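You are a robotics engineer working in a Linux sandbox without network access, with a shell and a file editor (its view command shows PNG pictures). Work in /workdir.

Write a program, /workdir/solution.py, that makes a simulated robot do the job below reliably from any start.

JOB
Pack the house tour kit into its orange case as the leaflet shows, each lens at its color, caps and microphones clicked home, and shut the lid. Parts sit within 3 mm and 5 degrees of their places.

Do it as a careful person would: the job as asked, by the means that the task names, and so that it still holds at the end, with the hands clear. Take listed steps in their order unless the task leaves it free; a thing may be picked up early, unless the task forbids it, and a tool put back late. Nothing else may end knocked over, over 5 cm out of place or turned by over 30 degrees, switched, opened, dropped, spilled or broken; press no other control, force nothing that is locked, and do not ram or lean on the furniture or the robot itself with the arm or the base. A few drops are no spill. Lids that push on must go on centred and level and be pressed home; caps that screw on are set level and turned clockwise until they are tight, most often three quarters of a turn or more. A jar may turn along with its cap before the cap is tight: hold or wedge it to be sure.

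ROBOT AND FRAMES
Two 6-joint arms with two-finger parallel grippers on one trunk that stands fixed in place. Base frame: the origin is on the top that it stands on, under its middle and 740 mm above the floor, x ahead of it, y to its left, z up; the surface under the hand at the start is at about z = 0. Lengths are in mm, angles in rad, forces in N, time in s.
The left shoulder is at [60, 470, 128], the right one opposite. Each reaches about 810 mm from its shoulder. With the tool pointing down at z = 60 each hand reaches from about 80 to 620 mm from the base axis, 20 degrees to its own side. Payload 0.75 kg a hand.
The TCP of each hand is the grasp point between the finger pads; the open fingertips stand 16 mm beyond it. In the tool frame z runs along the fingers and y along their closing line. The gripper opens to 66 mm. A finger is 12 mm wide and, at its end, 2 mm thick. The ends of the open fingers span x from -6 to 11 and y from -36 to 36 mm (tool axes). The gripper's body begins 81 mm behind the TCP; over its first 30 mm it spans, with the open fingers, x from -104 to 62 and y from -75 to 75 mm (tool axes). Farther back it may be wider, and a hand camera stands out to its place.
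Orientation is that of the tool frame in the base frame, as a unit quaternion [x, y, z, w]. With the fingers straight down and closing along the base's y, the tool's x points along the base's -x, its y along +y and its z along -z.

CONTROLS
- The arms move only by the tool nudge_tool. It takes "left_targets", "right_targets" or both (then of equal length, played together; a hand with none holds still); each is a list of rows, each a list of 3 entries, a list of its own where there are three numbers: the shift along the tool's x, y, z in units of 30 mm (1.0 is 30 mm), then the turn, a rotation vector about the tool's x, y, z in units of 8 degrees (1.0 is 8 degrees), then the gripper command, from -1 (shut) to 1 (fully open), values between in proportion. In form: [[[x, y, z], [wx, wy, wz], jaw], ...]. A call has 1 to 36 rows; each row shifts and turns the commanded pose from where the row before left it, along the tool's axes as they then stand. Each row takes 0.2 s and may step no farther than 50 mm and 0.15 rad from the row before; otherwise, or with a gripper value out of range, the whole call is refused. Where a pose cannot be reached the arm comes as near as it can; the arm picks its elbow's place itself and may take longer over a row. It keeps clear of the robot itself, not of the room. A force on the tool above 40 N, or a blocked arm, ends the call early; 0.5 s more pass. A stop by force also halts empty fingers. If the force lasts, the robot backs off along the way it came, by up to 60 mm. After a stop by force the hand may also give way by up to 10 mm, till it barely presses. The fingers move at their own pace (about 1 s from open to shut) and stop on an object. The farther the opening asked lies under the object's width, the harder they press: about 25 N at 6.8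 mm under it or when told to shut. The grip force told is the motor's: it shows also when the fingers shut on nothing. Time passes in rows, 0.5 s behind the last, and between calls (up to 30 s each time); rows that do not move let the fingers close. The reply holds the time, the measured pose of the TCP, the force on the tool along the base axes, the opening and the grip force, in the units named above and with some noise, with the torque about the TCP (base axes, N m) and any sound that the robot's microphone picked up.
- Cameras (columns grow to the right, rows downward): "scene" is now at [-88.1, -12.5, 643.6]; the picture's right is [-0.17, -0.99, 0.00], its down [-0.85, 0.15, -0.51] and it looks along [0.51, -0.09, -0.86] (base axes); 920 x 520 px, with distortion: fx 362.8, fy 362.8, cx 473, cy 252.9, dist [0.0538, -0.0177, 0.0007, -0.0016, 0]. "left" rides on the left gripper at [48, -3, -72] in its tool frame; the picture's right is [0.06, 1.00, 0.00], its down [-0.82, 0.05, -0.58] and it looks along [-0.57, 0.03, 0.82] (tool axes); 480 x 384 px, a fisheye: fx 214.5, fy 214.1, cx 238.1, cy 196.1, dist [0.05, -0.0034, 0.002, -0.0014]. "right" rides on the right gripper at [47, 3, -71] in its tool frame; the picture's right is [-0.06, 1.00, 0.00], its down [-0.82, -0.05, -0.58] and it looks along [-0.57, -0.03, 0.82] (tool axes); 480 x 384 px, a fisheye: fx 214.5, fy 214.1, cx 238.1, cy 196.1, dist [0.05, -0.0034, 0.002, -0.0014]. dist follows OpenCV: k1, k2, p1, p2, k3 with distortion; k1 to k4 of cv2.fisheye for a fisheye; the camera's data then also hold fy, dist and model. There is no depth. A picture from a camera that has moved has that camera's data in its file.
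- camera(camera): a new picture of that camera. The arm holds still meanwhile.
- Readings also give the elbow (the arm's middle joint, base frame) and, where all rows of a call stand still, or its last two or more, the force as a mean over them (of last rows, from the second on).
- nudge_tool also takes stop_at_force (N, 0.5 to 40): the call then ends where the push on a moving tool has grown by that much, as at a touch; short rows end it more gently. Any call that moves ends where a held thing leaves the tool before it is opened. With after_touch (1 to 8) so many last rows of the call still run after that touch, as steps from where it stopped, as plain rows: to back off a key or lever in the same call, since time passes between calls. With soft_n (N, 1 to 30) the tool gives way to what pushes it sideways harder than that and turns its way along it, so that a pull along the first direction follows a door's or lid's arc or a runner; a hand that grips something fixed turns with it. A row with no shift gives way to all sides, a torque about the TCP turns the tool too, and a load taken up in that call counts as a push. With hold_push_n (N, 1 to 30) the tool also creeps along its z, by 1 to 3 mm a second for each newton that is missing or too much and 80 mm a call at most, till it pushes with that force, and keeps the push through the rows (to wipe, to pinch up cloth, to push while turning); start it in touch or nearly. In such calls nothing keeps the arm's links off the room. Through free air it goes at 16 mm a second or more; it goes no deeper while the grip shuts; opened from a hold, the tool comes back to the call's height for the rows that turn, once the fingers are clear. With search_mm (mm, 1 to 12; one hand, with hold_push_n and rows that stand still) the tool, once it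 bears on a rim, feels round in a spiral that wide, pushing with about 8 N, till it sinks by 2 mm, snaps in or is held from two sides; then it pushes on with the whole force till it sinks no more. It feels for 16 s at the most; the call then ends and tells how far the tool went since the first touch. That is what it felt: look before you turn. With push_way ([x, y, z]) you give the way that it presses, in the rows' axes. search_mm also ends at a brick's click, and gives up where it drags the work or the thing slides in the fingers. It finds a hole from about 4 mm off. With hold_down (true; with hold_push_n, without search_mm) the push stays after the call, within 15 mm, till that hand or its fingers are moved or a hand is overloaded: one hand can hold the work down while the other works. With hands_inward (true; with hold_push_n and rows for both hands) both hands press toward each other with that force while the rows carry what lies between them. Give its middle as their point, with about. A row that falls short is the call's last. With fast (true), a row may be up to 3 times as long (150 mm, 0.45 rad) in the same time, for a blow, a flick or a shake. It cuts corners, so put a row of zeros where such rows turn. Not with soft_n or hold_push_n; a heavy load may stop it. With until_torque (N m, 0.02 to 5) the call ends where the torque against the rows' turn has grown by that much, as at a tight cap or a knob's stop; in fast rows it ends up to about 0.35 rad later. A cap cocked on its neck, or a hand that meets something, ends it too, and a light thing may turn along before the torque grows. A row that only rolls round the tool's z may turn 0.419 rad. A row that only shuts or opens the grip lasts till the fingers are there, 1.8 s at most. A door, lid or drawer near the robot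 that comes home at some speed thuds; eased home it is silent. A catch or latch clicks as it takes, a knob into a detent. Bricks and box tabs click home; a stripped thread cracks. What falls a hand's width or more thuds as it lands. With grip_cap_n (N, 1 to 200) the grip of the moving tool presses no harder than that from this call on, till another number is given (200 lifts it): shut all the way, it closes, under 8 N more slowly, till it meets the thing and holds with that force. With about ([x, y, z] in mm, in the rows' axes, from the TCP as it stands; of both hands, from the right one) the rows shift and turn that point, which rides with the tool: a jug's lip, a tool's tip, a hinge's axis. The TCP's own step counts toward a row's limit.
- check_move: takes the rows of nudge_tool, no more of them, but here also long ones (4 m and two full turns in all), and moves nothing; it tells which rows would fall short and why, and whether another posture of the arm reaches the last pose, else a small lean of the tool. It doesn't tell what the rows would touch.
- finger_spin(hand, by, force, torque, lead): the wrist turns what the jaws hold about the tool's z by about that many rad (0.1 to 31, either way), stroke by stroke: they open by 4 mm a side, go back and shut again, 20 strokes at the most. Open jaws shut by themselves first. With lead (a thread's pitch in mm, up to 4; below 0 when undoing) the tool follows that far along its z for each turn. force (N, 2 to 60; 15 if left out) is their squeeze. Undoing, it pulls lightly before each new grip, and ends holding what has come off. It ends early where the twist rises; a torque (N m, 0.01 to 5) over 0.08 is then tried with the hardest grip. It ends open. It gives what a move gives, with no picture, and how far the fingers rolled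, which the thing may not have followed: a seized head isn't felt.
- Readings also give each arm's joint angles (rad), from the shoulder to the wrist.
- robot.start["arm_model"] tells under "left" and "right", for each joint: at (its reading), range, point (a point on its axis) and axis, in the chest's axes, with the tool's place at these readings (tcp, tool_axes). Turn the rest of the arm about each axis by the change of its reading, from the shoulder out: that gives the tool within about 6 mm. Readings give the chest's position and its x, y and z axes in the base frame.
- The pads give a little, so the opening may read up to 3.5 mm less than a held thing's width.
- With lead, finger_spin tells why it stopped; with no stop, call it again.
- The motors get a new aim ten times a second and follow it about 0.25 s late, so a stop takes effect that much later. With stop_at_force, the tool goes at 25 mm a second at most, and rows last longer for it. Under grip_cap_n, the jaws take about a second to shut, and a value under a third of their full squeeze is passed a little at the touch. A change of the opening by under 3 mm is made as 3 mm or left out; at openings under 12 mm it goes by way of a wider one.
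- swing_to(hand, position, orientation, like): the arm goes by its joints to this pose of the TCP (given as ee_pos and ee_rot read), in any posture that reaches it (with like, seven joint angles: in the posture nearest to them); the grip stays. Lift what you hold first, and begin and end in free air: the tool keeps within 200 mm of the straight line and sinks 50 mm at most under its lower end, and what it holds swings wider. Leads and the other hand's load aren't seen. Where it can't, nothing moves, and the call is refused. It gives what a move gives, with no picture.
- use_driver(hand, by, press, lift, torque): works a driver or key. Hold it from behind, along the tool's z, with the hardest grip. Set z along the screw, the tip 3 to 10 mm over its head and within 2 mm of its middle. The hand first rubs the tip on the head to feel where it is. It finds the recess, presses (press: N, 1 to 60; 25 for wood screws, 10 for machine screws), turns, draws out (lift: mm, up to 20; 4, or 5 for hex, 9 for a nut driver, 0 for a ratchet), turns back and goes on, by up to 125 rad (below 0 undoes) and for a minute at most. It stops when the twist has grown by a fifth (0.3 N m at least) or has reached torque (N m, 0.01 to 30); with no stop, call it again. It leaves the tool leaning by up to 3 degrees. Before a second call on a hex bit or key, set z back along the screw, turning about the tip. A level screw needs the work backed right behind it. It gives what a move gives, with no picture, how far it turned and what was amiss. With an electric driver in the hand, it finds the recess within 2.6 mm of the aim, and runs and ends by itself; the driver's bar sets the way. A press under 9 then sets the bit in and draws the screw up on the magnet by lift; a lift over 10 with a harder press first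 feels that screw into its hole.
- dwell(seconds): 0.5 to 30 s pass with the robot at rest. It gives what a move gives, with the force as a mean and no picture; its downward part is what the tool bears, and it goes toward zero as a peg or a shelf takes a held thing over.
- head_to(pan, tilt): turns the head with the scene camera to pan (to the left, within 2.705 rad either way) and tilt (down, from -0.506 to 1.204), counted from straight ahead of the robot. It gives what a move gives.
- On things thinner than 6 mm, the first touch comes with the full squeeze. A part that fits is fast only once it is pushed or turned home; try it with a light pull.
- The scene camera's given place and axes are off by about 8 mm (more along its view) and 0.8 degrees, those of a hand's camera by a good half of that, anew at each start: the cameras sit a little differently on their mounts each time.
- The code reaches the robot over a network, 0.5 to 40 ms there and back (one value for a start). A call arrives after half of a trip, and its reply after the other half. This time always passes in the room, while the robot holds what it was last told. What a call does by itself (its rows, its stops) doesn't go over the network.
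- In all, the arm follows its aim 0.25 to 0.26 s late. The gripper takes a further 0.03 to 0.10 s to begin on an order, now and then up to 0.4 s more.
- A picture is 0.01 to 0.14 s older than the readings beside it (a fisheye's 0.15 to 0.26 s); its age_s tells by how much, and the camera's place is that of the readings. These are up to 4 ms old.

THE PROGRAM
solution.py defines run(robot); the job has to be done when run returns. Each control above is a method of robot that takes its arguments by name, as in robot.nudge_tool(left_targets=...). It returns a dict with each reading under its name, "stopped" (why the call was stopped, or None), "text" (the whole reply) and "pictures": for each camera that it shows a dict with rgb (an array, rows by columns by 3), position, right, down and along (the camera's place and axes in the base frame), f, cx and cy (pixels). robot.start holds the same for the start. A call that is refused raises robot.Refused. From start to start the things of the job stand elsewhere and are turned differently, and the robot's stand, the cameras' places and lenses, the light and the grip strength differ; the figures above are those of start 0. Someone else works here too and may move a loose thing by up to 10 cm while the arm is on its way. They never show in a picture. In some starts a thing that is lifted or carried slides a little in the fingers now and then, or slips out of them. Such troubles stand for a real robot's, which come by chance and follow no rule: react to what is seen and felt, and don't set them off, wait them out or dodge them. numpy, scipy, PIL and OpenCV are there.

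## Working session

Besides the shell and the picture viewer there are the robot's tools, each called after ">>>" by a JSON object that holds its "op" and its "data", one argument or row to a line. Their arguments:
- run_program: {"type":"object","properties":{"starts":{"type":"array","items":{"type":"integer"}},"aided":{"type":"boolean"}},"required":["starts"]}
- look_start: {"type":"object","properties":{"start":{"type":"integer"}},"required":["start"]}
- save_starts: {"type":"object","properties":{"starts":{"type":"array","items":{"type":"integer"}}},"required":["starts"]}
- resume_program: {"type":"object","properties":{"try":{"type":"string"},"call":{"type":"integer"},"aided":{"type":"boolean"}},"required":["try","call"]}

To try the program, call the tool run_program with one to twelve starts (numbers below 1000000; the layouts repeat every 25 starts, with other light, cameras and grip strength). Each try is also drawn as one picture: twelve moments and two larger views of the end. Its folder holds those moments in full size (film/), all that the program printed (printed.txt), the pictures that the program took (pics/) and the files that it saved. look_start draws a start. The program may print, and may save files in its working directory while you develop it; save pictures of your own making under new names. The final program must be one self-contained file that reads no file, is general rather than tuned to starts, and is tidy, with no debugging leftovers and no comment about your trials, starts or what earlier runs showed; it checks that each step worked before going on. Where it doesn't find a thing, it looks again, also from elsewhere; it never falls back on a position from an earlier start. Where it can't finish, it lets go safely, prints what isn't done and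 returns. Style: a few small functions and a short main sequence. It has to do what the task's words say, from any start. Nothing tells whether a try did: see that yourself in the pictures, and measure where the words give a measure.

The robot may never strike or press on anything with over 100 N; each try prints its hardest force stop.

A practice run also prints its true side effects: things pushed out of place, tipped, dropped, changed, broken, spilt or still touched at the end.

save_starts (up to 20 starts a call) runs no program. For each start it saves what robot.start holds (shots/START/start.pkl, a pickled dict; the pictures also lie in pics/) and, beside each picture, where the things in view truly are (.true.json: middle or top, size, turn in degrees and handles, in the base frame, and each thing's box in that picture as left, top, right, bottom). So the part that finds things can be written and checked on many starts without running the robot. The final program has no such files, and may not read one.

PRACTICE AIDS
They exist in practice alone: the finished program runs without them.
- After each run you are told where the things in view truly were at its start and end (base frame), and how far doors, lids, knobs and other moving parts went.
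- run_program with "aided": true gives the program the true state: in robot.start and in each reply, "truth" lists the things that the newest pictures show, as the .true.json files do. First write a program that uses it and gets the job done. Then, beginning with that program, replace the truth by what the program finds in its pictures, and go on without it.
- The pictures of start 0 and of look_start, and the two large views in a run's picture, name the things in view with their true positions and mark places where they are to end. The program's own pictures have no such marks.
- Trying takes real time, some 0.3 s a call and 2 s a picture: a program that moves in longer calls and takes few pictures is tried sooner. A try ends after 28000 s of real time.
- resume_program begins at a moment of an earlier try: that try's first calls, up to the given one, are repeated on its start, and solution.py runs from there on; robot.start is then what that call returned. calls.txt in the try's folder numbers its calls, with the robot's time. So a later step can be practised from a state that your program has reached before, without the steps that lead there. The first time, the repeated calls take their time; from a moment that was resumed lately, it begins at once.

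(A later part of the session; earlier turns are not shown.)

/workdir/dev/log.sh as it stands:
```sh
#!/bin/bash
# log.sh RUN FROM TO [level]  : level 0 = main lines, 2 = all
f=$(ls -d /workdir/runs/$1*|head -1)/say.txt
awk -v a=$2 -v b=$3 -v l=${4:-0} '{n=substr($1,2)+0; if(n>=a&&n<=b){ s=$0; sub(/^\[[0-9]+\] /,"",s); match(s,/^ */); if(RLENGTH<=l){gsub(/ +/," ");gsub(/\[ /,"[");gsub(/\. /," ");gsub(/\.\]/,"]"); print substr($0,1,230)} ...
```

View /workdir/v/a.png

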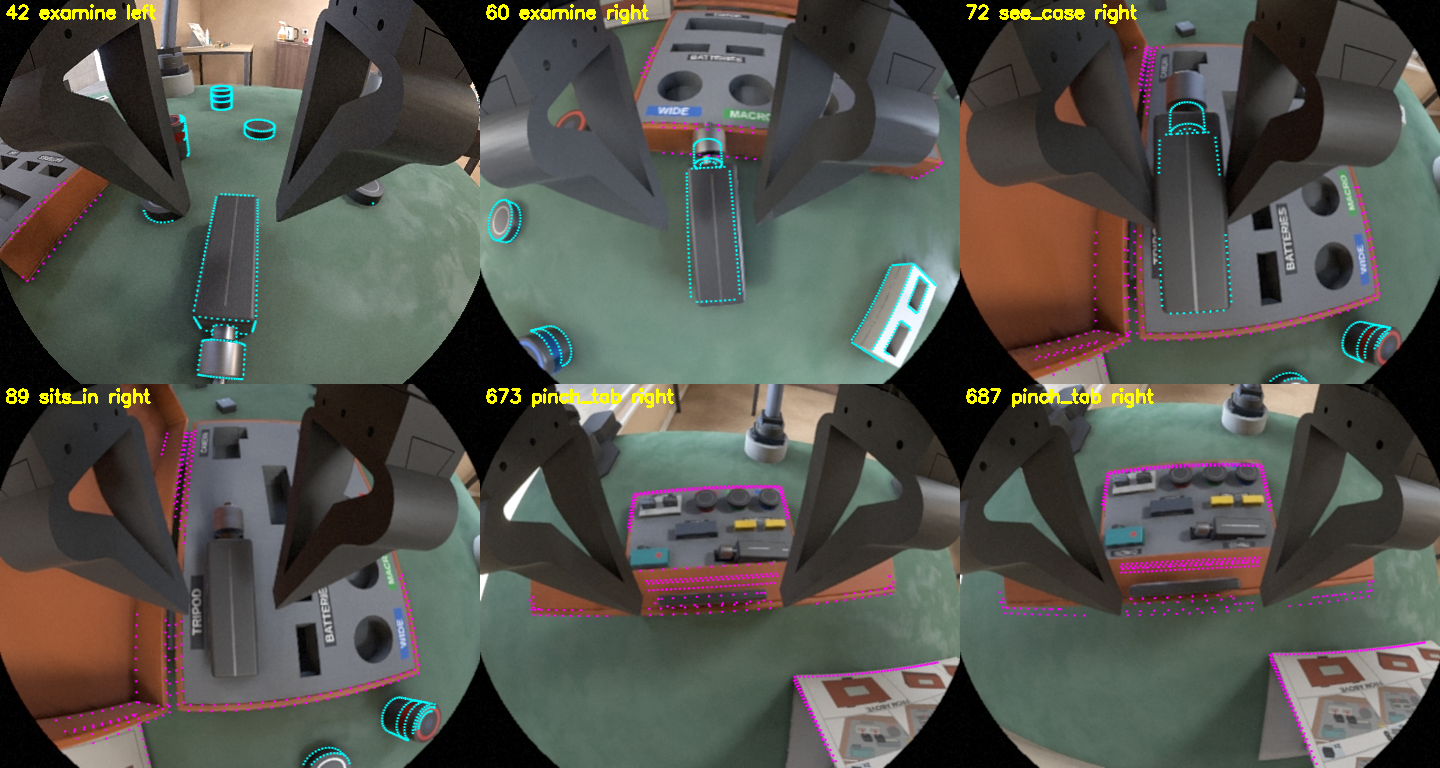

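```bash
cd /workdir; cat src/75_planning*; cat dev/r272.py | head -30; cat dev/lib.py | head -70
```

```text
# ---------------------------------------------------------------- choosing grips

HOVER = 40.0                            # height above a grip from which the hand looks and comes down
SPREAD = 12.0                           # how much wider than a part the fingers open
EASY, TIGHT, HOPELESS = 5.0, 11.0, 40.0                                     # costs of a grip
SPOTS = grid(np.arange(50, 560, 20), np.arange(-460, 461, 20), [10])        # where parts may be put down
# The fingers shut from their opening to between width and widest. The grip is the tool's pose in the
# part's frame. The target is the part's pose on the table or, if the move packs it, in its seat.
Move = collections.namedtuple("Move", "arm part width widest opening grip hover target packs")


def tool_costs(bench, arm, tools, openings, heights, without=()):
    """What it costs to have the tool at these heights above each pose; inf where it cannot be."""
    obstacles, openings = bench.obstacles(arm, without), np.broadcast_to(openings, len(tools))
    joints, room = arm.joints_for(tools), np.full(len(tools), 3.0)
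    slack = arm.slack(joints).clip(None, 0.2)
    for height in heights:
        free = room > 0.25
        raised = arm.joints_for(shift(z=height) @ tools[free])
        room[free] = np.minimum(room[free], obstacles.room(arm, raised, openings[free]))
        slack[free] = np.minimum(slack[free], arm.slack(raised))
    costs = lean_of(tools) ** 2 * 3 + 3 / room.clip(0.25) + 8 * (1 - room).clip(0) + abs(joints[:, 5]) / 10
    costs += (10 * (0.2 - slack) + 200 * (0.05 - slack).clip(0)).sum(1)
    costs += sum(3 * (effort(joints, posture) < 90) for posture in arm.shunned)
    return np.where((room > 0.25) & ~np.isnan(costs), costs, np.inf)


def grip_costs(bench, part, poses, heights):
    """For the part at each pose: what each arm's each grip costs, and with which spin.

    Both results are arrays of poses by arms by grips.
    """
    kind = part.kind
    if len(poses) * len(kind.spins) * len(kind.grips) > 100_000:
        halves = [grip_costs(bench, part, half, heights) for half in np.array_split(poses, 2)]
        return [np.vstack(results) for results in zip(*halves)]
    tools = poses[:, None, None] @ kind.spins[:, None] @ kind.grips
    fitting = (abs(tools[..., Z, Y]) < 0.2) & (lean_of(tools) < 62 * DEG) & (kind.awkwardness < 5)
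    openings = np.broadcast_to(np.minimum(kind.widths + SPREAD, OPEN), fitting.shape)
    itself = Obstacles([Body(kind.name, kind.shape, np.eye(4))], -np.inf)
    for height in (0, 9, 18):
        hand = hand_balls(((inverse(poses) @ shift(z=height))[:, None, None] @ tools)[fitting], openings[fitting])
        fitting[fitting] = np.min([itself.gaps(*group).min(1) for group in hand], 0) > 2
    costs = np.full((2,) + fitting.shape, np.inf)
    for arm, cost in zip(bench.arms, costs):
        cost[fitting] = tool_costs(bench, arm, tools[fitting], openings[fitting], heights, [part])
    return costs.min(2).swapaxes(0, 1), costs.argmin(2).swapaxes(0, 1)


def shared_spots(bench):
    """Which of the spots both hands can get at, so that one can leave a part there for the other."""
    shared = np.hypot(SPOTS[:, X] - 60, abs(SPOTS[:, Y]) + 470) < 680
    lean, spin = grid((0, 15, 30, 45), (0, 180)).T * DEG
    hands = turn(Y, -lean) @ turn(Z, spin) @ DOWN @ inverse(AT_PINCH)
    for arm in bench.arms:
        x, y, _ = SPOTS[shared].T
        tools = (shift(x, y, 6) @ turn(Z, np.arctan2(y + 470 * arm.sign, x - 60)))[:, None] @ hands
        costs = tool_costs(bench, arm, tools.reshape(-1, 4, 4), 50, (0, HOVER))
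        shared[shared] = costs.reshape(-1, len(hands)).min(1) < TIGHT
    return shared


def free_spots(bench, part, count):
    """Free spots on the table where a part can be put down: so many for each arm, and for both."""
    obstacles, radius = Obstacles(bench.bodies([part])), part.kind.size.max() / 2
    gaps = np.minimum(obstacles.distances(SPOTS).min(0), obstacles.distances(SPOTS + (0, 0, 130)).min(0) - 50)
    unseen = (length(SPOTS[:, None] - TABLE[bench.doubt > 0.5]) < 50).any(1)
    askew = np.maximum(0.45 * (470 - abs(SPOTS[:, Y])) + 60 - SPOTS[:, X], 0)
    drawbacks = 6 * np.maximum(radius + 60 - gaps, 0) + 1000 * (gaps < radius + 15) + 300 * unseen + 3 * askew
    left, right = (length(SPOTS - (60, y, 10)) + 200 * bench.lid.hides(SPOTS + (0, 0, 70), np.array([60, y, 250]), 35)
                   for y in (470, -470))
    chosen = []
    for wish in (abs(left - 340) + abs(SPOTS[:, Y] - 300), abs(right - 340) + abs(SPOTS[:, Y] + 300),
                 3 * np.maximum(left, right) + 600 * ~shared_spots(bench)):
        costs = drawbacks + wish
        for _ in range(count):
            chosen.append(SPOTS[costs.argmin()])
            costs[length(SPOTS - chosen[-1]) < 70] = np.inf
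    return np.array(chosen)[:, :2]


def table_stops(bench, part, count):
    """Poses in which a part can be put down, and how unsteady it would be in each."""
    kind = part.kind
    rests = np.vstack([turn(Z, np.arange(0, 1 if kind.stands_round(rest) else 360, 45) * DEG) @ rest
                       for rest in kind.rests])
    stops = (shift(*free_spots(bench, part, count).T)[:, None] @ rests).reshape(-1, 4, 4)
    rolls = kind.round & (abs(stops[:, Z, Z]) < 0.9)
    return stops, (apply(stops, kind.middle[None])[:, 0, Z] / kind.size.min()) ** 2 / 2 + 6 * rolls


def picking_costs(bench, part):
    return grip_costs(bench, part, part.pose[None], (0, HOVER))


def placing_costs(bench, part, place):
    seat = bench.case.pose @ seat_of(place, 4)
    return grip_costs(bench, part, seat[None], (0, place.depth, place.depth + 26))


def fetching_move(bench, part, floor=0.0):
    """A move that only gets a part from a tight spot to the table; the fingers meet it askew and turn it."""
    kind = part.kind
    inside = apply(part.pose, kind.middle + grid(*[np.linspace(-0.5, 0.5, 13)] * 3) * kind.size)
    top = inside[:, Z].max()
    pinch = shift(*inside[inside[:, Z] > np.clip(floor - 1, top - 24, top - 4)].mean(0))
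    tools = pinch @ leaning_hands((0, 10, 20, 30, 40, 45, 50, 55, 60), 15) @ inverse(AT_PINCH)
    across = abs(rotate(inverse(part.pose), tools[:, :3, Y])) * (kind.size < 60)
    if kind.round:
        across[:, X] = length(across[:, :2])
    skews, widths = np.arccos(across.max(1).clip(0.6, 1)), kind.size[across.argmax(1)]
    openings = np.minimum(widths / np.cos(skews) + 16 * np.tan(skews) + SPREAD, OPEN)
    upright = np.flatnonzero((skews < 46 * DEG) & (abs(tools[:, Z, Y]) < 0.5))
    costs = np.array([np.maximum(tool_costs(bench, arm, tools[upright], openings[upright], (0, 13, 26)),
                                 tool_costs(bench, arm, tools[upright], 0, (0,), [part])) for arm in bench.arms])
    costs += (8 * skews + 12 * abs(tools[:, Z, Y]) + widths / 20)[upright]
    which, best = np.unravel_index(costs.argmin(), costs.shape)
    arm, best = bench.arms[which], upright[best]
    grip, opening = inverse(part.pose) @ tools[best], openings[best]
    stops = shift(*free_spots(bench, part, 2).T)[:, None] @ turn(Z, np.arange(0, 360, 30) * DEG)
    foot = apply(part.pose, part.shape.corners)[:, Z].min()
    stops = stops.reshape(-1, 4, 4) @ shift(*-part.centre[:2], -foot) @ part.pose
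    onward = tool_costs(bench, arm, stops @ grip, opening, (0, HOVER), [part])
    if np.isinf(costs.min() + onward.min()):
        raise Setback(f"no hand can get at the {part.name}")
    return Move(arm, part, kind.size.min(), opening - 2, opening, grip, 26.0, stops[onward.argmin()], False)


def next_move(bench, part, place):
    """The first move of the cheapest way to pack a part, by way of the table where that is needed."""
    kind = part.kind
    (here, here_spins), (onward, spins) = picking_costs(bench, part), placing_costs(bench, part, place)
    if np.isinf(onward.min()):
        raise Setback(f"no hand can reach the place of the {part.name}")
    if np.isinf(here.min()):
        return fetching_move(bench, part)
    poses, total = seat_of(place)[None], here + 2 * onward + kind.awkwardness
    for count, bearable in ((1, 14), (3, 24), (8, 45)):
        if total.min() < bearable:
            break
        stops, unsteadiness = table_stops(bench, part, count)
        at_stops, stop_spins = grip_costs(bench, part, stops, (0, HOVER))
        at_stops += 2 + unsteadiness[:, None, None]
        cheapest = 2 * onward[0]
        for _ in range(3):
            from_stops = at_stops + (at_stops + cheapest + kind.awkwardness).min((1, 2), keepdims=True)
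            cheapest = np.minimum(cheapest, from_stops.min(0))
        total = np.vstack([total, here + from_stops + kind.awkwardness])
        poses, spins = np.vstack([poses, stops]), np.vstack([spins, stop_spins])
    if np.isinf(total.min()):
        return fetching_move(bench, part)
    target, arm, grip = np.unravel_index(total.argmin(), total.shape)
    spin, width = kind.spins[here_spins[0, arm, grip]], kind.widths[grip]
    pose = poses[target] @ kind.spins[spins[target, arm, grip]] @ inverse(spin)
    return Move(bench.arms[arm], part, width, 1.06 * width + 1, width + SPREAD, spin @ kind.grips[grip], HOVER,
                pose, target == 0)
exec(open('/workdir/dev/f1.py').read().replace("if __name__=='__main__':","if 0:"))
if not os.path.exists('/tmp/272.pkl'):
    L=[l for l in load('030_start272') if l['kind']=='pic' and l['n']<520]; pickle.dump(L,open('/tmp/272.pkl','wb'))
L=pickle.load(open('/tmp/272.pkl','rb'))
def bench_n(n):
    l=[l for l in L if l['n']>=n][0]; b=bench_of(22); c=bench_at(l); b.__dict__.update(c.__dict__); b.doubt[:]=0
    for a in b.arms: a.offsets=[x for x in L if x['side']==a.side][-1]['offsets']
    return b
if __name__=='__main__':
  for n in ():
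    b=bench_n(n); place=b.empty[0]; print(n,origin(b.case.pose),yaw(b.case.pose),place.kind.name,place.x)
    for part in [p for p in b.loose if p.kind is CAP]:
        here=picking_costs(b,part)[0]; on=placing_costs(b,part,place)[0]; print(part.centre,'here',here.min(2),'onward',on.min(2),(here+on).min())
    stops,u=table_stops(b,part,8); at=grip_costs(b,part,stops,(0,HOVER))[0].min(2).reshape(24,-1,2).min(1); print(np.c_[free_spots(b,part,8),at][16:].round(1).tolist())
  for n in (364,395):
    b=bench_n(n); place=b.empty[0]; part=[p for p in b.loose if p.kind is CAP][0]; t0=time.time(); sh=shared_spots(b); print(SPOTS[sh][:,:2].tolist()[:8],time.time()-t0,hardships(b,(part,place)))
    plan=roomier_spot(b,(part,place)); print(plan and untwist(inverse(plan[0][0])@plan[0][-1])*(1,1,1,57,57,57),time.time()-t0)
    if plan: b.case.pose=plan[0][-1]
    m=next_move(b,part,place); print(m.arm.side,m.packs,m.hover)
import pickle,glob,sys,time,json,os
exec(''.join(open(f).read()+'\n\n' for f in sorted(glob.glob('/workdir/src/*.py'))))
np.set_printoptions(precision=2,suppress=True,linewidth=200)
def overlay(pic,sets,s=2,crop=None,gamma=1,rot=True):
    im=cv2.resize((255*(np.clip(pic.rgb,0,255)/255)**gamma).astype(np.uint8),None,fx=s,fy=s,interpolation=cv2.INTER_CUBIC)
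    for P,col in zip(sets,[(0,255,255),(255,0,255),(255,255,0),(255,0,0),(0,0,255)]*9):
        if len(P):
            for p in (pic.project(P)+.5)*s-.5:
                if abs(p).max()<1e4: cv2.circle(im,(int(p[0]*16),int(p[1]*16)),9,col,-1,cv2.LINE_AA,4)
    if crop is not None:
        c,r=crop; c=(pic.project(np.array(c,float))*s).astype(int); r=int(r*s); im=cv2.copyMakeBorder(im,2*r,2*r,2*r,2*r,0); c=np.clip(c,-r,np.array(im.shape[1::-1])-3*r); im=im[c[1]+r:c[1]+3*r,c[0]+r:c[0]+3*r]
    return im[::-1,::-1] if pic.fisheye and rot else im
def show(ims,cols=3,out='/workdir/v/a.png'):
    h=max(i.shape[0] for i in ims); w=max(i.shape[1] for i in ims); W=np.zeros((h*((len(ims)+cols-1)//cols),w*cols,3),np.uint8)
    for k,i in enumerate(ims):
        if i.ndim==2: i=np.dstack([i]*3)
        W[k//cols*h:k//cols*h+i.shape[0],k%cols*w:k%cols*w+i.shape[1]]=np.clip(i,0,255)
    cv2.imwrite(out,W[...,::-1])
from PIL import Image
def load(run):
    run=glob.glob(f'/workdir/runs/{run}*')[0]; L=pickle.load(open(run+'/log.pkl','rb'))
    for l in L: l['run']=run
    return [l for l in L if l['kind']!='pic' or 'png' in l or os.path.exists(f"{run}/pics/{l['n']:03d}_{l['side']}.png")]
class _R:
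    def camera(s,camera): return {'pictures':{camera:s.c}}
def arm_of(l):
    a=Arm.__new__(Arm); a.robot=_R(); a.side=l['side']; a.sign=1 if a.side=='right' else -1
    for k in ('readings','offsets','mount','opening'): setattr(a,k,l[k])
    a.robot.c=dict(l['shot'],rgb=cv2.imdecode(l['png'],1) if 'png' in l else np.array(Image.open(f"{l['run']}/pics/{l['n']:03d}_{l['side']}.png").convert('RGB'))); return a
def pic_of(l): return arm_of(l).look()
```

```bash
cd /workdir; cat src/55_room*
```

```text
# ---------------------------------------------------------------- keeping clear

def finger_balls():
    balls = []
    for back in (1, 4, 8, 13, 19, 26, 35, 46, 60, 75):
        radius = 1.2 + 0.2 * back
        for x in np.linspace(-2.2 - 0.37 * back + radius, 9.6 + 0.2 * back - radius, 3 if back < 15 else 2):
            balls.append((x, 1.2 + 0.27 * back, 16.5 - back, radius))
    return np.array(balls)


# Balls (x, y, z, radius) round the robot's links, each in its link's frame.
FINGER = finger_balls()
UPPER_ARM, FOREARM = grid([0], [0], (190, 245, 300), [50]), grid([0], [0], np.arange(0, 251, 50), [45])
HAND = np.vstack([balls_in((-33, -79, -113), (33, 79, -79), 17), balls_in((-108, -23, -127), (-20, 23, -79), 23),
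                  [(47, 0, -82, 22), (0, 0, -130, 48), (0, 0, -165, 48), (0, 0, -200, 48)]])
LEAST_GAPS = np.r_[np.full(len(UPPER_ARM) + len(FOREARM), 12),
                   (0.08 * length(np.vstack([HAND, FINGER, FINGER])[:, :3] - PINCH)).clip(1, 8), 24]


def hand_balls(tool, opening):
    """The frames and the balls of the hand and of its two fingers."""
    return [(tool, HAND), (tool @ shift(y=opening / 2), FINGER), (tool @ shift(y=-opening / 2), FINGER * (1, -1, 1, 1))]


def held_balls(arm):
    """Balls along the edges of the part in an arm's hand, in the tool frame."""
    points = np.vstack([solid.edges[::5, :3] for solid in arm.held.shape.solids])
    return np.c_[apply(arm.hold, points), np.ones(len(points))]


class Obstacles:
    """The solids of some bodies as rounded boxes, and the table at its height."""

    def __init__(self, bodies, table=0.0):
        self.table = table
        solids = [(body.pose @ solid.middle, solid) for body in bodies for solid in body.shape.solids]
        self.frames = inverse(np.array([middle for middle, _ in solids]))
        self.radii = np.array([solid.radius for _, solid in solids])
        self.halves = np.array([solid.half for _, solid in solids]) - np.outer(self.radii, (1, 1, 0))

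    def distances(self, points, chosen=slice(None)):
        beyond = np.maximum(abs(apply(self.frames[chosen], points)) - self.halves[chosen, None], 0)
        sideways = np.maximum(np.hypot(beyond[..., X], beyond[..., Y]) - self.radii[chosen, None], 0)
        return np.hypot(sideways, beyond[..., Z])

    def gaps(self, frames, balls):
        """How far each ball stays clear (up to 50 mm) with its frame at each of the poses."""
        middle = balls[:, :3].mean(0, keepdims=True)
        extent = (length(balls[:, :3] - middle) + balls[:, 3]).max()
        centres = apply(frames, balls[:, :3])
        nearest = centres[..., Z] - self.table
        for solid, near in enumerate(self.distances(apply(frames, middle)[:, 0]) < extent + 50):
            if near.any():
                distances = self.distances(centres[near].reshape(-1, 3), [solid])
                nearest[near] = np.minimum(nearest[near], distances.reshape(-1, len(balls)))
        return np.minimum(nearest - balls[:, 3], 50)

    def arm_gaps(self, arm, joints, opening, laden=False):
        """How far each ball of an arm, and of its load if laden, stays clear in each of the postures."""
        upper, fore, tool = arm_frames(arm.sign, joints)
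        groups = [(upper, UPPER_ARM), (fore, FOREARM), *hand_balls(tool, opening)]
        if laden:
            groups.append((tool, held_balls(arm)))
        return np.column_stack([*(self.gaps(*group) for group in groups), 3 * guard_gaps(arm, joints, opening)])

    def room(self, arm, joints, openings):
        """For each posture, how many times over the arm keeps its least gaps; 0 out of reach."""
        reached, room = ~np.isnan(joints).any(1), np.zeros(len(joints))
        if reached.any():
            room[reached] = (self.arm_gaps(arm, joints[reached], openings[reached]) / LEAST_GAPS).min(1).clip(0, 3)
        return room


MAST = Body("mast", Shape(Prism(circle(92), 0, 47, None), Prism(circle(66), 47, 92, None),
                          Prism(circle(40), 0, 500, None, frame=shift(z=60) @ turn(Y, -17 * DEG))), np.eye(4))
ARM_FOOT = Shape(Prism(circle(206), 0, 18, None), Prism(circle(140), 0, 150, None),
                 Prism(rectangle(130, 100, -130), 0, 70, None))
FIXED = [MAST, *(Body("arm's foot", ARM_FOOT, shift(60, y)) for y in (-470, 470))]
PARKED_ARM = Shape(Prism(rectangle(520, 170, 100), 230, 560, None))
# The zones round the robot's own body that its controller keeps the hand out of, going by the readings.
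BODY_GUARD = Obstacles([Body("guard", Shape(
    *(Prism(circle(224, 64, y), -50, 86, None) for y in (-470, 470)),
    *(Prism(circle(138, 60, y), -50, 105, None) for y in (-470, 470)), Prism(circle(112), -50, 52, None),
    Prism(circle(78, -2), 0, 500, None, frame=shift(z=60) @ turn(Y, -17 * DEG))), np.eye(4))], -np.inf)
UPPER_ARM_GUARD = Obstacles([Body("guard", Shape(Prism(rectangle(74, 102, -3), -20, 330, None)), np.eye(4))], -np.inf)


def guard_gaps(arm, joints, opening):
    """How far the hand stays clear of the controller's zones in each of the postures."""
    upper, _, tool = arm_frames(arm.sign, joints - arm.offsets)
    guards = (BODY_GUARD, tool), (UPPER_ARM_GUARD, inverse(upper) @ tool)
    return np.min([zones.gaps(*group).min(1) for zones, hand in guards for group in hand_balls(hand, opening)], 0)


DRAWN_BACK = [(0.19, 1.69, 0, 1.26), (-0.12, 2.08, 0, 1.18), (-0.39, 2.33, 0, 1.2), (0.2, 1.45, 0, 1.4),
              (-0.2, 1.9, 0, 1.4), (0.0, 1.3, 0, 1.75), PARKED[1:5]]            # the four middle joints


def waypoints(arm, joints):
    """Postures above this one, and drawn back from it, that a way round things may lead through."""
    tool = arm_frames(arm.sign, joints)[2]
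    lifted = arm.joints_for(shift(z=np.array([20, 45, 80, 130, 190])) @ tool)
    drawn_back = [np.r_[joints[0], posture, joints[5]] for posture in DRAWN_BACK]
    halfway = [(joints + posture) / 2 for posture in drawn_back]
    raised = joints - grid((0, 0.3), (0.2, 0.45, 0.75), [0], [0], [0], [0])
    raised = raised[(raised - arm.offsets > JOINT_LOW).all(1)]
    return np.array([joints, *lifted[~np.isnan(lifted).any(1)], *raised, *halfway, *drawn_back])


def detours(arm, first, last):
    """Pairs of waypoints between two postures, the shortest way first; a load is carried low if it can be."""
    ones, others = waypoints(arm, first), waypoints(arm, last)
    costs = effort(first, ones)[:, None] + effort(ones[:, None], others) + effort(others, last)
    if arm.held:
        heights = [arm_frames(arm.sign, postures)[2][:, Z, 3] for postures in (ones, others)]
        costs += 2 * np.add.outer(*(np.maximum(height - max(height[0], 130), 0) for height in heights))
    return [(ones[i], others[j]) for i, j in zip(*np.unravel_index(costs.argsort(None, "stable"), costs.shape))]


def find_way(arm, goal, obstacles, margin):
    """Joint angles that lead to the goal margin clear of the obstacles; less near the ends, or where it must be."""
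    start, laden = arm.joints, arm.held is not None
    at_ends = obstacles.arm_gaps(arm, np.array([start, goal]), arm.opening, laden)
    narrowest = {}

    def is_clear(one, other):
        key = one.tobytes() + other.tobytes()
        if key not in narrowest:
            postures = np.linspace(one, other, 2 + int(effort(one, other) / 14))
            tips = origin(arm_frames(arm.sign, np.vstack([postures, start, goal]))[2])
            away = length(tips[:-2, None] - tips[-2:])[..., None]
            gaps = obstacles.arm_gaps(arm, postures, arm.opening, laden)
            narrowest[key] = gaps[gaps < (0.7 * at_ends - 1 + 0.12 * away).min(1)].min(initial=np.inf)
        return narrowest[key] >= margin

    def step_out(joints):
        steps = shift(*grid((-35, 0, 35), (-35, 0, 35), (35, 0)).T) @ arm_frames(arm.sign, joints)[2]
        postures = np.vstack([arm.joints_for(steps), joints + 0.15 * (PARKED - joints) * (0, 1, 1, 1, 1, 0)])
        postures = postures[~np.isnan(postures).any(1)]
        crowding = np.exp(-obstacles.arm_gaps(arm, postures, arm.opening, laden) / 12).sum(1)
        return next((posture for posture in postures[crowding.argsort()] if is_clear(joints, posture)), joints)

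    for margin in (margin, 14, 8):
        outward, inward = [start], [goal]
        for _ in range(5):
            first, last = outward[-1], inward[0]
            for one, other in detours(arm, first, last):
                if is_clear(first, one) and is_clear(other, last) and is_clear(one, other):
                    way = [*outward, one, other, *inward]
                    return [posture for posture, after in zip(way[1:], way[2:]) if (posture != after).any()] + [goal]
            outward, inward = [*outward, step_out(first)], [step_out(last), *inward]
        say('narrow way', margin)  #DBG
    raise Setback(f"no free way for the {arm.side} arm")


def leaning_hands(leans, step=30):
    """Orientations of the tool: every spin about its own axis, at these leans (degrees) to every side."""
    lean, side, spin = grid(leans, range(0, 360, step), range(0, 360, step)).T * DEG
    distinct = (lean > 0) | (side == 0)
    return (turn(Z, side) @ turn(Y, lean) @ turn(Z, spin) @ DOWN)[distinct]


def lean_of(tool):
    return np.arccos(-tool[..., Z, Z].clip(-1, 1))
```

```bash
cd /workdir; dev/log.sh 031_start283 668 707 4 | cut -c1-220; grep -h SITS runs/03[01]*/say.txt | awk '{print $3}' | sort -n | awk '{a[NR]=$1} END{print NR, a[1],a[int(NR*.02)],a[int(NR*.05)],a[int(NR*.1)],a[int(NR*.2)],a[int(NR*.5)]}'; cat dev/lidend2.py; grep -h -E "\] lid [0-9]" runs/03[01]*/say.txt | tr '\n' ';'
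```

```text
[668] HEARD heard: snap
[668] sink 2.5 [0.2 0.3 -1 ] 12.9 heard: snap
[668] BOTTOM -0.3 True T 0.1 -0.8 z0.0 yaw 0 tilt 0
[670] lowest 3 7.34 right
[673] lid 0.59 [-0 -0.8 2 ]
[674] home [0.3 -1.4 0 ]
[675] sink 4.0 [-0.1 -0.1 -0.3] 1.9 
[676] sink 8.0 [-0.4 -0.1 -0.6] 2.8 
[677] sink 12.0 [-0.5 -0.2 -1 ] 4.1 
[678] sink 16.0 [-0.5 -0.3 -1.1] 6.3 
[680] PRINT Setback: the grip missed the lid's tab.
[684] survey 0.91 [-1 8 0.7 0.1 0.1 -1.5]
[684] stock 0 []
[684] lowest 3 7.1 right
[687] lid 0.24 [-0 0 -0]
[688] home [-2.7 4.6 -6.9]
[689] home [0.4 1.4 -2.5]
[690] sink 4.0 [-0.2 -0.1 -1.1] 0.8 
[691] sink 8.0 [-0.3 -0.4 -1.9] 2.0 
[692] sink 12.0 [0.8 -0.3 -4 ] 2.7 
[693] sink 15.5 [0.9 -0.3 -4.5] 4.2 
[694] sink 18.5 [1.5 -0.3 -6.4] 5.2 
[695] sink 19.7 [-0.3 -0.5 -10.1] 0.5 
[698] lid [2.4 1.7 -2.2] 59.2
[701] left tab 5 [12.2 -22.4 226.5]
[702] PRINT Setback: the right arm was stopped: stopped in row 7 (right hand): the held thing left the tool; the commanded pose is now the measured one.
[706] survey 0.69 [-259.6 421.5 0 0 0 11.1]
[706] stock 0 []
[706] PRINT Setback: no hand can swing the lid.
[707] survey 0.69 [-0 -0 0 0 0 -0.2]
[707] stock 0 []
[707] PRINT Setback: no hand can swing the lid.
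[707] PRINT Not done: no hand can swing the lid The lid is not shut; still to be packed: nothing.
212 0.33 0.51 0.62 0.69 0.74 0.84
exec(open('/workdir/dev/all.py').read())
import re
d=glob.glob('/workdir/runs/'+sys.argv[1]+'*')[0]; L=pickle.load(open(d+'/log.pkl','rb'))
s=open(d+'/say.txt').read(); n=int(re.findall(r'\[(\d+)\] lid end',s)[-1]); side=re.findall(r'lowest \d+ \S+ (\w+)',s)[-1]
C=[e for e in L if e['kind']=='pic'][-1]['state']['case']; off=[e for e in L if e['kind']=='aim' and e['side']==side][-1]['off']
for e in L:
    if e['kind']=='call' and n-1<=e['n']<=n+int(sys.argv[2]) and side+'_joint angles' in e['reply']:
        r=e['reply']; T=arm_frames(1 if side=='right' else -1,np.delete(r[side+'_joint angles'],2)+off)[2]; P=inverse(C)@T@TAB_PIVOT
        tr=[(t['name'][:8],apply(inverse(C),np.array([t['centre']],float))[0].round(),t.get('yaw'),t.get('tilt')) for t in r.get('truth') or [] if 'case' in t['name']]
        print(e['n'],e['args'],origin(P).round(1),P[:3,2].round(2),P[:3,1].round(2),r[side+'_grip_width'],r[side+'_grip_force'],(inverse(C)[:3,:3]@np.array(r[side+'_wrist_force'])).round(),tr,extra(r['text'])[:80])
[670] lid 0.74 [ 0.5  1.5 -3.9];[734] lid 0.73 [ 1.5  1.5 -5.1];[647] lid 0.61 [-1.7  1.1  1.1];[695] lid 0.74 [ 0.7 -0.5  1.2];[631] lid 0.72 [ 1.6 -1.8  2.4];[630] lid 0.74 [-0.9  2.5  2.2];[625] lid 0.78 [ 0.8 -1.7  0.1];[778] lid 0.63 [ 0.9 -2.5  2.1];[648] lid 0.8 [0.3 0.5 4. ];[3713] lid 0.47 [-1.8 -0.4  0.5];[844] lid 0.52 [-0.4  0.2  0. ];[746] lid 0.74 [ 1.2 -1.7 -1.3];[614] lid 0.75 [-0.1  0.8  4.5];[844] lid 0.73 [-1.2 -0.4  2.1];[618] lid 0.82 [0.  1.  0.2];[720] lid 0.69 [ 1.2 -1.   0.4];[1006] lid 0.83 [ 1.9  0.8 -0.2];[673] lid 0.59 [-0.  -0.8  2. ];[687] lid 0.24 [-0.  0. -0.];[677] lid 0.95 [-1.   0.2 -2.4];[635] lid 0.77 [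 1.2 -0.3 -5. ];[641] lid 0.77 [ 0.2  0.4 -3.3];
```

```bash
cd /workdir; cat src/45_finding* | sed -n 1,216p
```

```text
# ---------------------------------------------------------------- finding things by colour and shape

# Greenness, warmth and lightness of each colour: logarithms of ratios, the last two against the table.
TINTS = {"dark": (0, -0.03, -0.7), "grey": (0, 0, -0.1), "white": (0.01, 0.09, 0.4), "yellow": (0.46, 1.37, 0),
         "teal": (0.32, -0.62, -0.25), "blue": (0.05, -1.3, -0.1), "green": (0.78, -0.07, -0.15),
         "red": (-0.55, 1.6, -0.4), "cyan": (0.2, -0.8, 0.6), "orange": (-0.08, 1.3, 0),
         "glass": (-0.03, -0.75, -1.2), "navy": (-0.06, -0.7, -0.4)}
TO_TINTS = np.float32([(-0.5, 1, -0.5), (1, 0, -1), (1 / 3, 1 / 3, 1 / 3)]).T       # from log red, green, blue
Match = collections.namedtuple("Match", "quality pose")


def weighed(tints):
    """Tints scaled so that equal differences tell about equally much."""
    scaled = np.asarray(tints, np.float32) * np.float32((1, 0.5, 0.13))
    return scaled / np.sqrt(np.maximum(length(scaled[..., :2]) / 0.22, 1))[..., None]


def correlate(image, template):
    return cv2.matchTemplate(image.astype(np.float32), template.astype(np.float32), cv2.TM_CCORR)


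class Colours:
    """How each pixel of a picture differs from the green table round it; known bodies are left out."""

    def __init__(self, picture, known=(), margin=3):
        self.picture = picture
        tints = np.log(picture.smooth + 8) @ TO_TINTS
        greenness, warmth, _ = cv2.split(cv2.GaussianBlur(tints, (0, 0), 1.5))
        table = (abs(greenness - 0.19) < 0.09) & (abs(warmth) < 0.65) & (picture.blind == 0)
        table &= abs(warmth - np.median(np.r_[warmth[table], 0])) < 0.3
        share = (table + np.float32(1e-4))[..., None]
        usual = (tints * share ** 2).sum((0, 1)) / (share ** 2).sum()
        local = cv2.blur(np.where(table[..., None], tints, usual) * share, (61, 61))
        local /= cv2.blur(share, (61, 61))[..., None]
        self.table = (usual[0], 0, 0)
        self.excess = weighed(tints - usual * (0, 1, 0) - local * (0, 0, 1))
        self.excess -= weighed(local * (1, 1, 0) - usual * (0, 1, 0))
        glare = (picture.smooth > (248, 200, -1)).all(-1)
        self.excess[glare] = weighed(TINTS["white"]) - weighed(self.table)
        self.excess_if_yellow = self.excess.copy()
        self.excess_if_yellow[glare & (picture.smooth[..., 2] < 235)] = weighed(TINTS["yellow"]) - weighed(self.table)
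        self.open = (picture.covered(known, margin) == 0).astype(np.float32)
        self.table_pixels = np.uint8(table)

    def within_table(self):
        """Leave out all that lies beyond the table's edges."""
        plain = cv2.erode(self.table_pixels, np.ones((7, 7)))
        outlines = cv2.findContours(plain, cv2.RETR_EXTERNAL, cv2.CHAIN_APPROX_SIMPLE)[0]
        large = [outline for outline in outlines if cv2.contourArea(outline) > 2000]
        inside = np.zeros_like(self.open)
        self.open *= cv2.fillConvexPoly(inside, cv2.convexHull(np.vstack(large)), 1) if large else inside
        return self

    def sample(self, points, colour=None):
        """The excess over the table at a grid of points, and whether the picture is open there.

        Glare counts as white, or as yellow where that is the colour looked for.
        """
        pixels = self.picture.project(points).astype(np.float32)
        excess = self.excess_if_yellow if colour == "yellow" else self.excess
        return [cv2.remap(image, pixels, None, cv2.INTER_LINEAR) for image in (excess, self.open)]

    def bare(self, points):
        """How much a grid of points looks like the bare table, and how much like something else."""
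        excess, open_ = self.sample(points)
        other = (length(excess) / 0.09 - 0.6).clip(0, 1)
        return (1 - other) * open_, other * open_

    def screen(self, shape, poses, cell, border):
        """A grid of points, cell apart and square to the sight, over the shape at all of the poses."""
        corners = apply(poses, shape.corners).reshape(-1, 3) - self.picture.eye
        sight = corners.mean(0)
        aside = unit(np.cross(sight, (1e-6, 0, 1)))
        axes = np.array([unit(np.cross(sight, aside)), aside]) * cell
        spread = abs(corners / (corners @ unit(sight)).clip(1)[:, None] @ axes.T).max(0) * length(sight) / cell ** 2
        half = (spread + 1).astype(int).clip(0, 120) + border
        return self.picture.eye + sight + (np.moveaxis(np.indices(2 * half + 1), 0, -1) - half) @ axes

    def paint(self, shape, pose, screen):
        """The excess that the shape at a pose would give on a screen, and where it covers that."""
        eye = self.picture.eye
        local = apply(inverse(pose), np.vstack([screen.reshape(-1, 3), eye]))
        met = shape.first_met(local[:-1], local[-1]).reshape(screen.shape[:2])
        palette = np.exp(np.array([*(TINTS[prism.colour] for prism in shape.prisms), self.table]) @ inverse(TO_TINTS))
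        pixel = length(screen.mean((0, 1)) - eye) / self.picture.focus[0] / length(screen[0, 1] - screen[0, 0])
        blurred = cv2.GaussianBlur(palette[met], (0, 0), np.hypot(1.1 * pixel, 0.4))
        return weighed(np.log(blurred) @ TO_TINTS) - weighed(self.table), np.uint8(met >= 0)

    def match(self, shape, poses, reach, cell):
        """For each of the poses, the best match of the shape within reach (mm) of it, sideways.

        The quality is 1 where all of the shape shows in its colours with the table all round it.
        """
        rim, extra = 1 + int(np.cbrt((shape.high - shape.low).prod()) / 5 / cell), int(reach / cell)
        screen = self.screen(shape, poses, cell, rim + extra)
        excess, open_ = self.sample(screen, shape.prisms[0].colour)
        excess *= open_[..., None]
        sights = screen - self.picture.eye
        sight, (rows, columns) = sights.mean((0, 1)), np.array(open_.shape) - 2 * extra
        matches = []
        for pose in poses:
            template, covered = self.paint(shape, pose, screen[extra:, extra:][:rows, :columns])
            window = cv2.dilate(covered, cv2.getStructuringElement(cv2.MORPH_ELLIPSE, (2 * rim + 1,) * 2))
            quality = 2 * correlate(excess, template) / (
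                correlate(dot(excess, excess), window) + correlate(0.25 + 0.75 * open_, dot(template, template)) + 1e-6)
            row, column = np.unravel_index(quality.argmax(), quality.shape)
            toward = sights[row + rows // 2, column + columns // 2]
            matches.append(Match(quality.max(), shift(*(toward * sight[Z] / min(toward[Z], -1) - sight)[:2]) @ pose))
        return sorted(matches, key=lambda match: -match.quality)

    def refine(self, shape, pose, reach, cell, turning=7.5):
        """The best match near a pose, within reach (mm) and turning (degrees) of it."""
        for step, near in ((turning / 1.5, reach), (turning / 4, 3 * cell)):
            pivot = shift(*apply(pose, shape.corners).mean(0))
            poses = pivot @ turn(Z, np.array([-1, 0, 1] if turning else [0]) * step * DEG) @ inverse(pivot) @ pose
            quality, pose = self.match(shape, poses, near, cell)[0]
        return Match(quality, pose)

    def blobs(self):
        """Spots on the table where something shows that is not known."""
        xs, ys = np.arange(-160, 760, 4), np.arange(-660, 661, 4)
        points = grid(xs, ys, [12]).reshape(len(xs), len(ys), 3)
        table, other = self.bare(points)
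        something = cv2.GaussianBlur(other, (0, 0), 2.0)
        something *= cv2.blur(table, (41, 41)) > cv2.blur(other, (41, 41))
        something *= length(points - self.picture.eye) < 2.2 * self.picture.eye[Z]
        spots = []
        while something.max() > 0.4 and len(spots) < 50:
            row, column = np.unravel_index(something.argmax(), something.shape)
            spots.append(points[row, column])
            cv2.circle(something, (int(column), int(row)), 9, 0, -1)
        return spots


def best_of(matches):
    return max(matches, key=lambda match: match.quality)


def poses_at(kind, rest, spot):
    """The poses, 15 degrees apart, that a part can have at a spot when it lies in this rest."""
    spins = len(kind.spins) if abs(rest[Z, Z]) > 0.9 else 1
    return shift(*spot[:2]) @ turn(Z, np.arange(0, 360 / spins, 15) * DEG) @ rest


def find_case(picture):
    """The open case's pose according to a picture of the whole table, and how well it is borne out."""
    colours = Colours(picture, FIXED)
    pose = best_of(colours.match(OPEN_CASE, shift(*spot) @ turn(Z, np.arange(0, 360, 15) * DEG), 120, 12)[0]
                   for spot in grid((200, 400), (-220, 0, 220))).pose
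    quality, pose = colours.refine(OPEN_CASE, pose, 40, 4, turning=15)
    steps = np.arange(-12, 13, 2)
    pose = search_edges(picture, FOAM_TOP, pose, pose, grid(steps, steps, [0], [0], [0], np.arange(-5, 6) * DEG))
    lid = Body("lid", LID, lid_pose(pose, LID_OPEN))
    return Match(quality, fit_edges(picture, FOAM_TOP, pose, pose, (10, 10, 0, 0, 0, 0.05), [lid], None, (3, 2, 2))[0])


def lid_shows(picture, case_pose, angle):
    """How well a picture of the whole table bears out the lid at an angle."""
    return Colours(picture, FIXED).match(LID, lid_pose(case_pose, angle)[None], 20, 4)[0].quality


def find_leaflet(picture, known):
    """The pose of the leaflet, which stands across the table."""
    colours = Colours(picture, known, 8)
    pose = best_of(colours.match(LEAFLET_FOOT, shift(*spot) @ turn(Z, np.arange(-102, -77, 4) * DEG), 64, 6)[0]
                   for spot in grid((350, 450, 550), np.arange(-400, 401, 100))).pose
    pose = colours.refine(LEAFLET_FOOT, pose, 30, 3, turning=3).pose
    return fit_edges(picture, LEAFLET, pose, pose, (10, 10, 0, 0, 0, 0.03), known, reaches=(6, 4, 3, 2))[0]


def fit_on_table(picture, part, pose, blockers):
    """Fit the pose of a part that lies on the table to a picture's edges."""
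    pivot, turning = shift(*apply(pose, part.kind.centre[None])[0]), not part.kind.stands_round(pose)
    return fit_edges(picture, part.shape, pose, pivot, (3, 3, 0.3, 0.003, 0.003, 0.05 * turning), blockers)


def find_parts(picture, known, kinds, tumbled):
    """What may lie on the table in a picture: parts of these kinds, those of the tumbled kinds on any side."""
    colours, parts = Colours(picture, known, 5).within_table(), []
    for spot in colours.blobs():
        matches = []
        for kind in kinds:
            for i in range(len(kind.rests)) if kind in tumbled else [kind.usual]:
                quality, pose = colours.match(kind.shape, poses_at(kind, kind.rests[i], spot), 30, 2.5)[0]
                matches.append((quality, pose, kind, 1.0 if i == kind.usual else 0.94))
        for quality, pose, kind, trust in sorted(matches, key=lambda match: -match[0] * match[3])[:3]:
            if quality > 0.5:
                turning = 7.5 * (not kind.stands_round(pose))
                part = Part(kind, *colours.refine(kind.shape, pose, 9, 1.5, turning), picture.eye)
                part.quality = trust * (0.6 * part.quality + 0.4 * fit_on_table(picture, part, part.pose, known)[1])
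                parts.append(part)
    return [part for part in parts if part.quality > 0.6]


def locate(picture, part, others):
    """The best match, by colours and edges, of a part near its pose; also turned by right angles, if clearly better."""
    colours, middle = Colours(picture, others), shift(*apply(part.pose, part.kind.middle[None])[0])
    turns = 4 // min(len(part.kind.spins), 4) if abs(part.pose[Z, Z]) > 0.9 else 4
    turned = middle @ turn(Z, np.arange(turns) * 90 * DEG) @ inverse(middle) @ part.pose
    guesses = [colours.refine(part.shape, pose, 20, 1.0, 7.5 * (turns > 1)).pose for pose in turned]
    matches = []
    for i, guess in enumerate([part.pose, *guesses]):
        pose, share = fit_on_table(picture, part, guess, others)
        quality = colours.match(part.shape, pose[None], 2, 1.0)[0].quality
        matches.append(Match(0.7 * quality + 0.3 * share - 0.05 * (i > 1) * part.checked, pose))
    return best_of(matches)


def stripe_evidence(picture, kind, pose):
    """How plainly a picture shows the stripe of a part at a pose: below 0 if it fails to, 0 if it cannot."""
    for face in pose @ kind.spins[:2]:
        lines = apply(face, kind.stripe.lines)
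        if unit(picture.eye - lines[1, 0]) @ rotate(face, kind.stripe.normal) > 0.3 and picture.sees(lines).all():
            before, on, beyond = np.log(picture.lookup(picture.smooth, picture.project(lines)) + 8)
            return np.sqrt(np.median(dot(on - before, on - beyond)).clip(0)) - 0.06
    return 0.0
```

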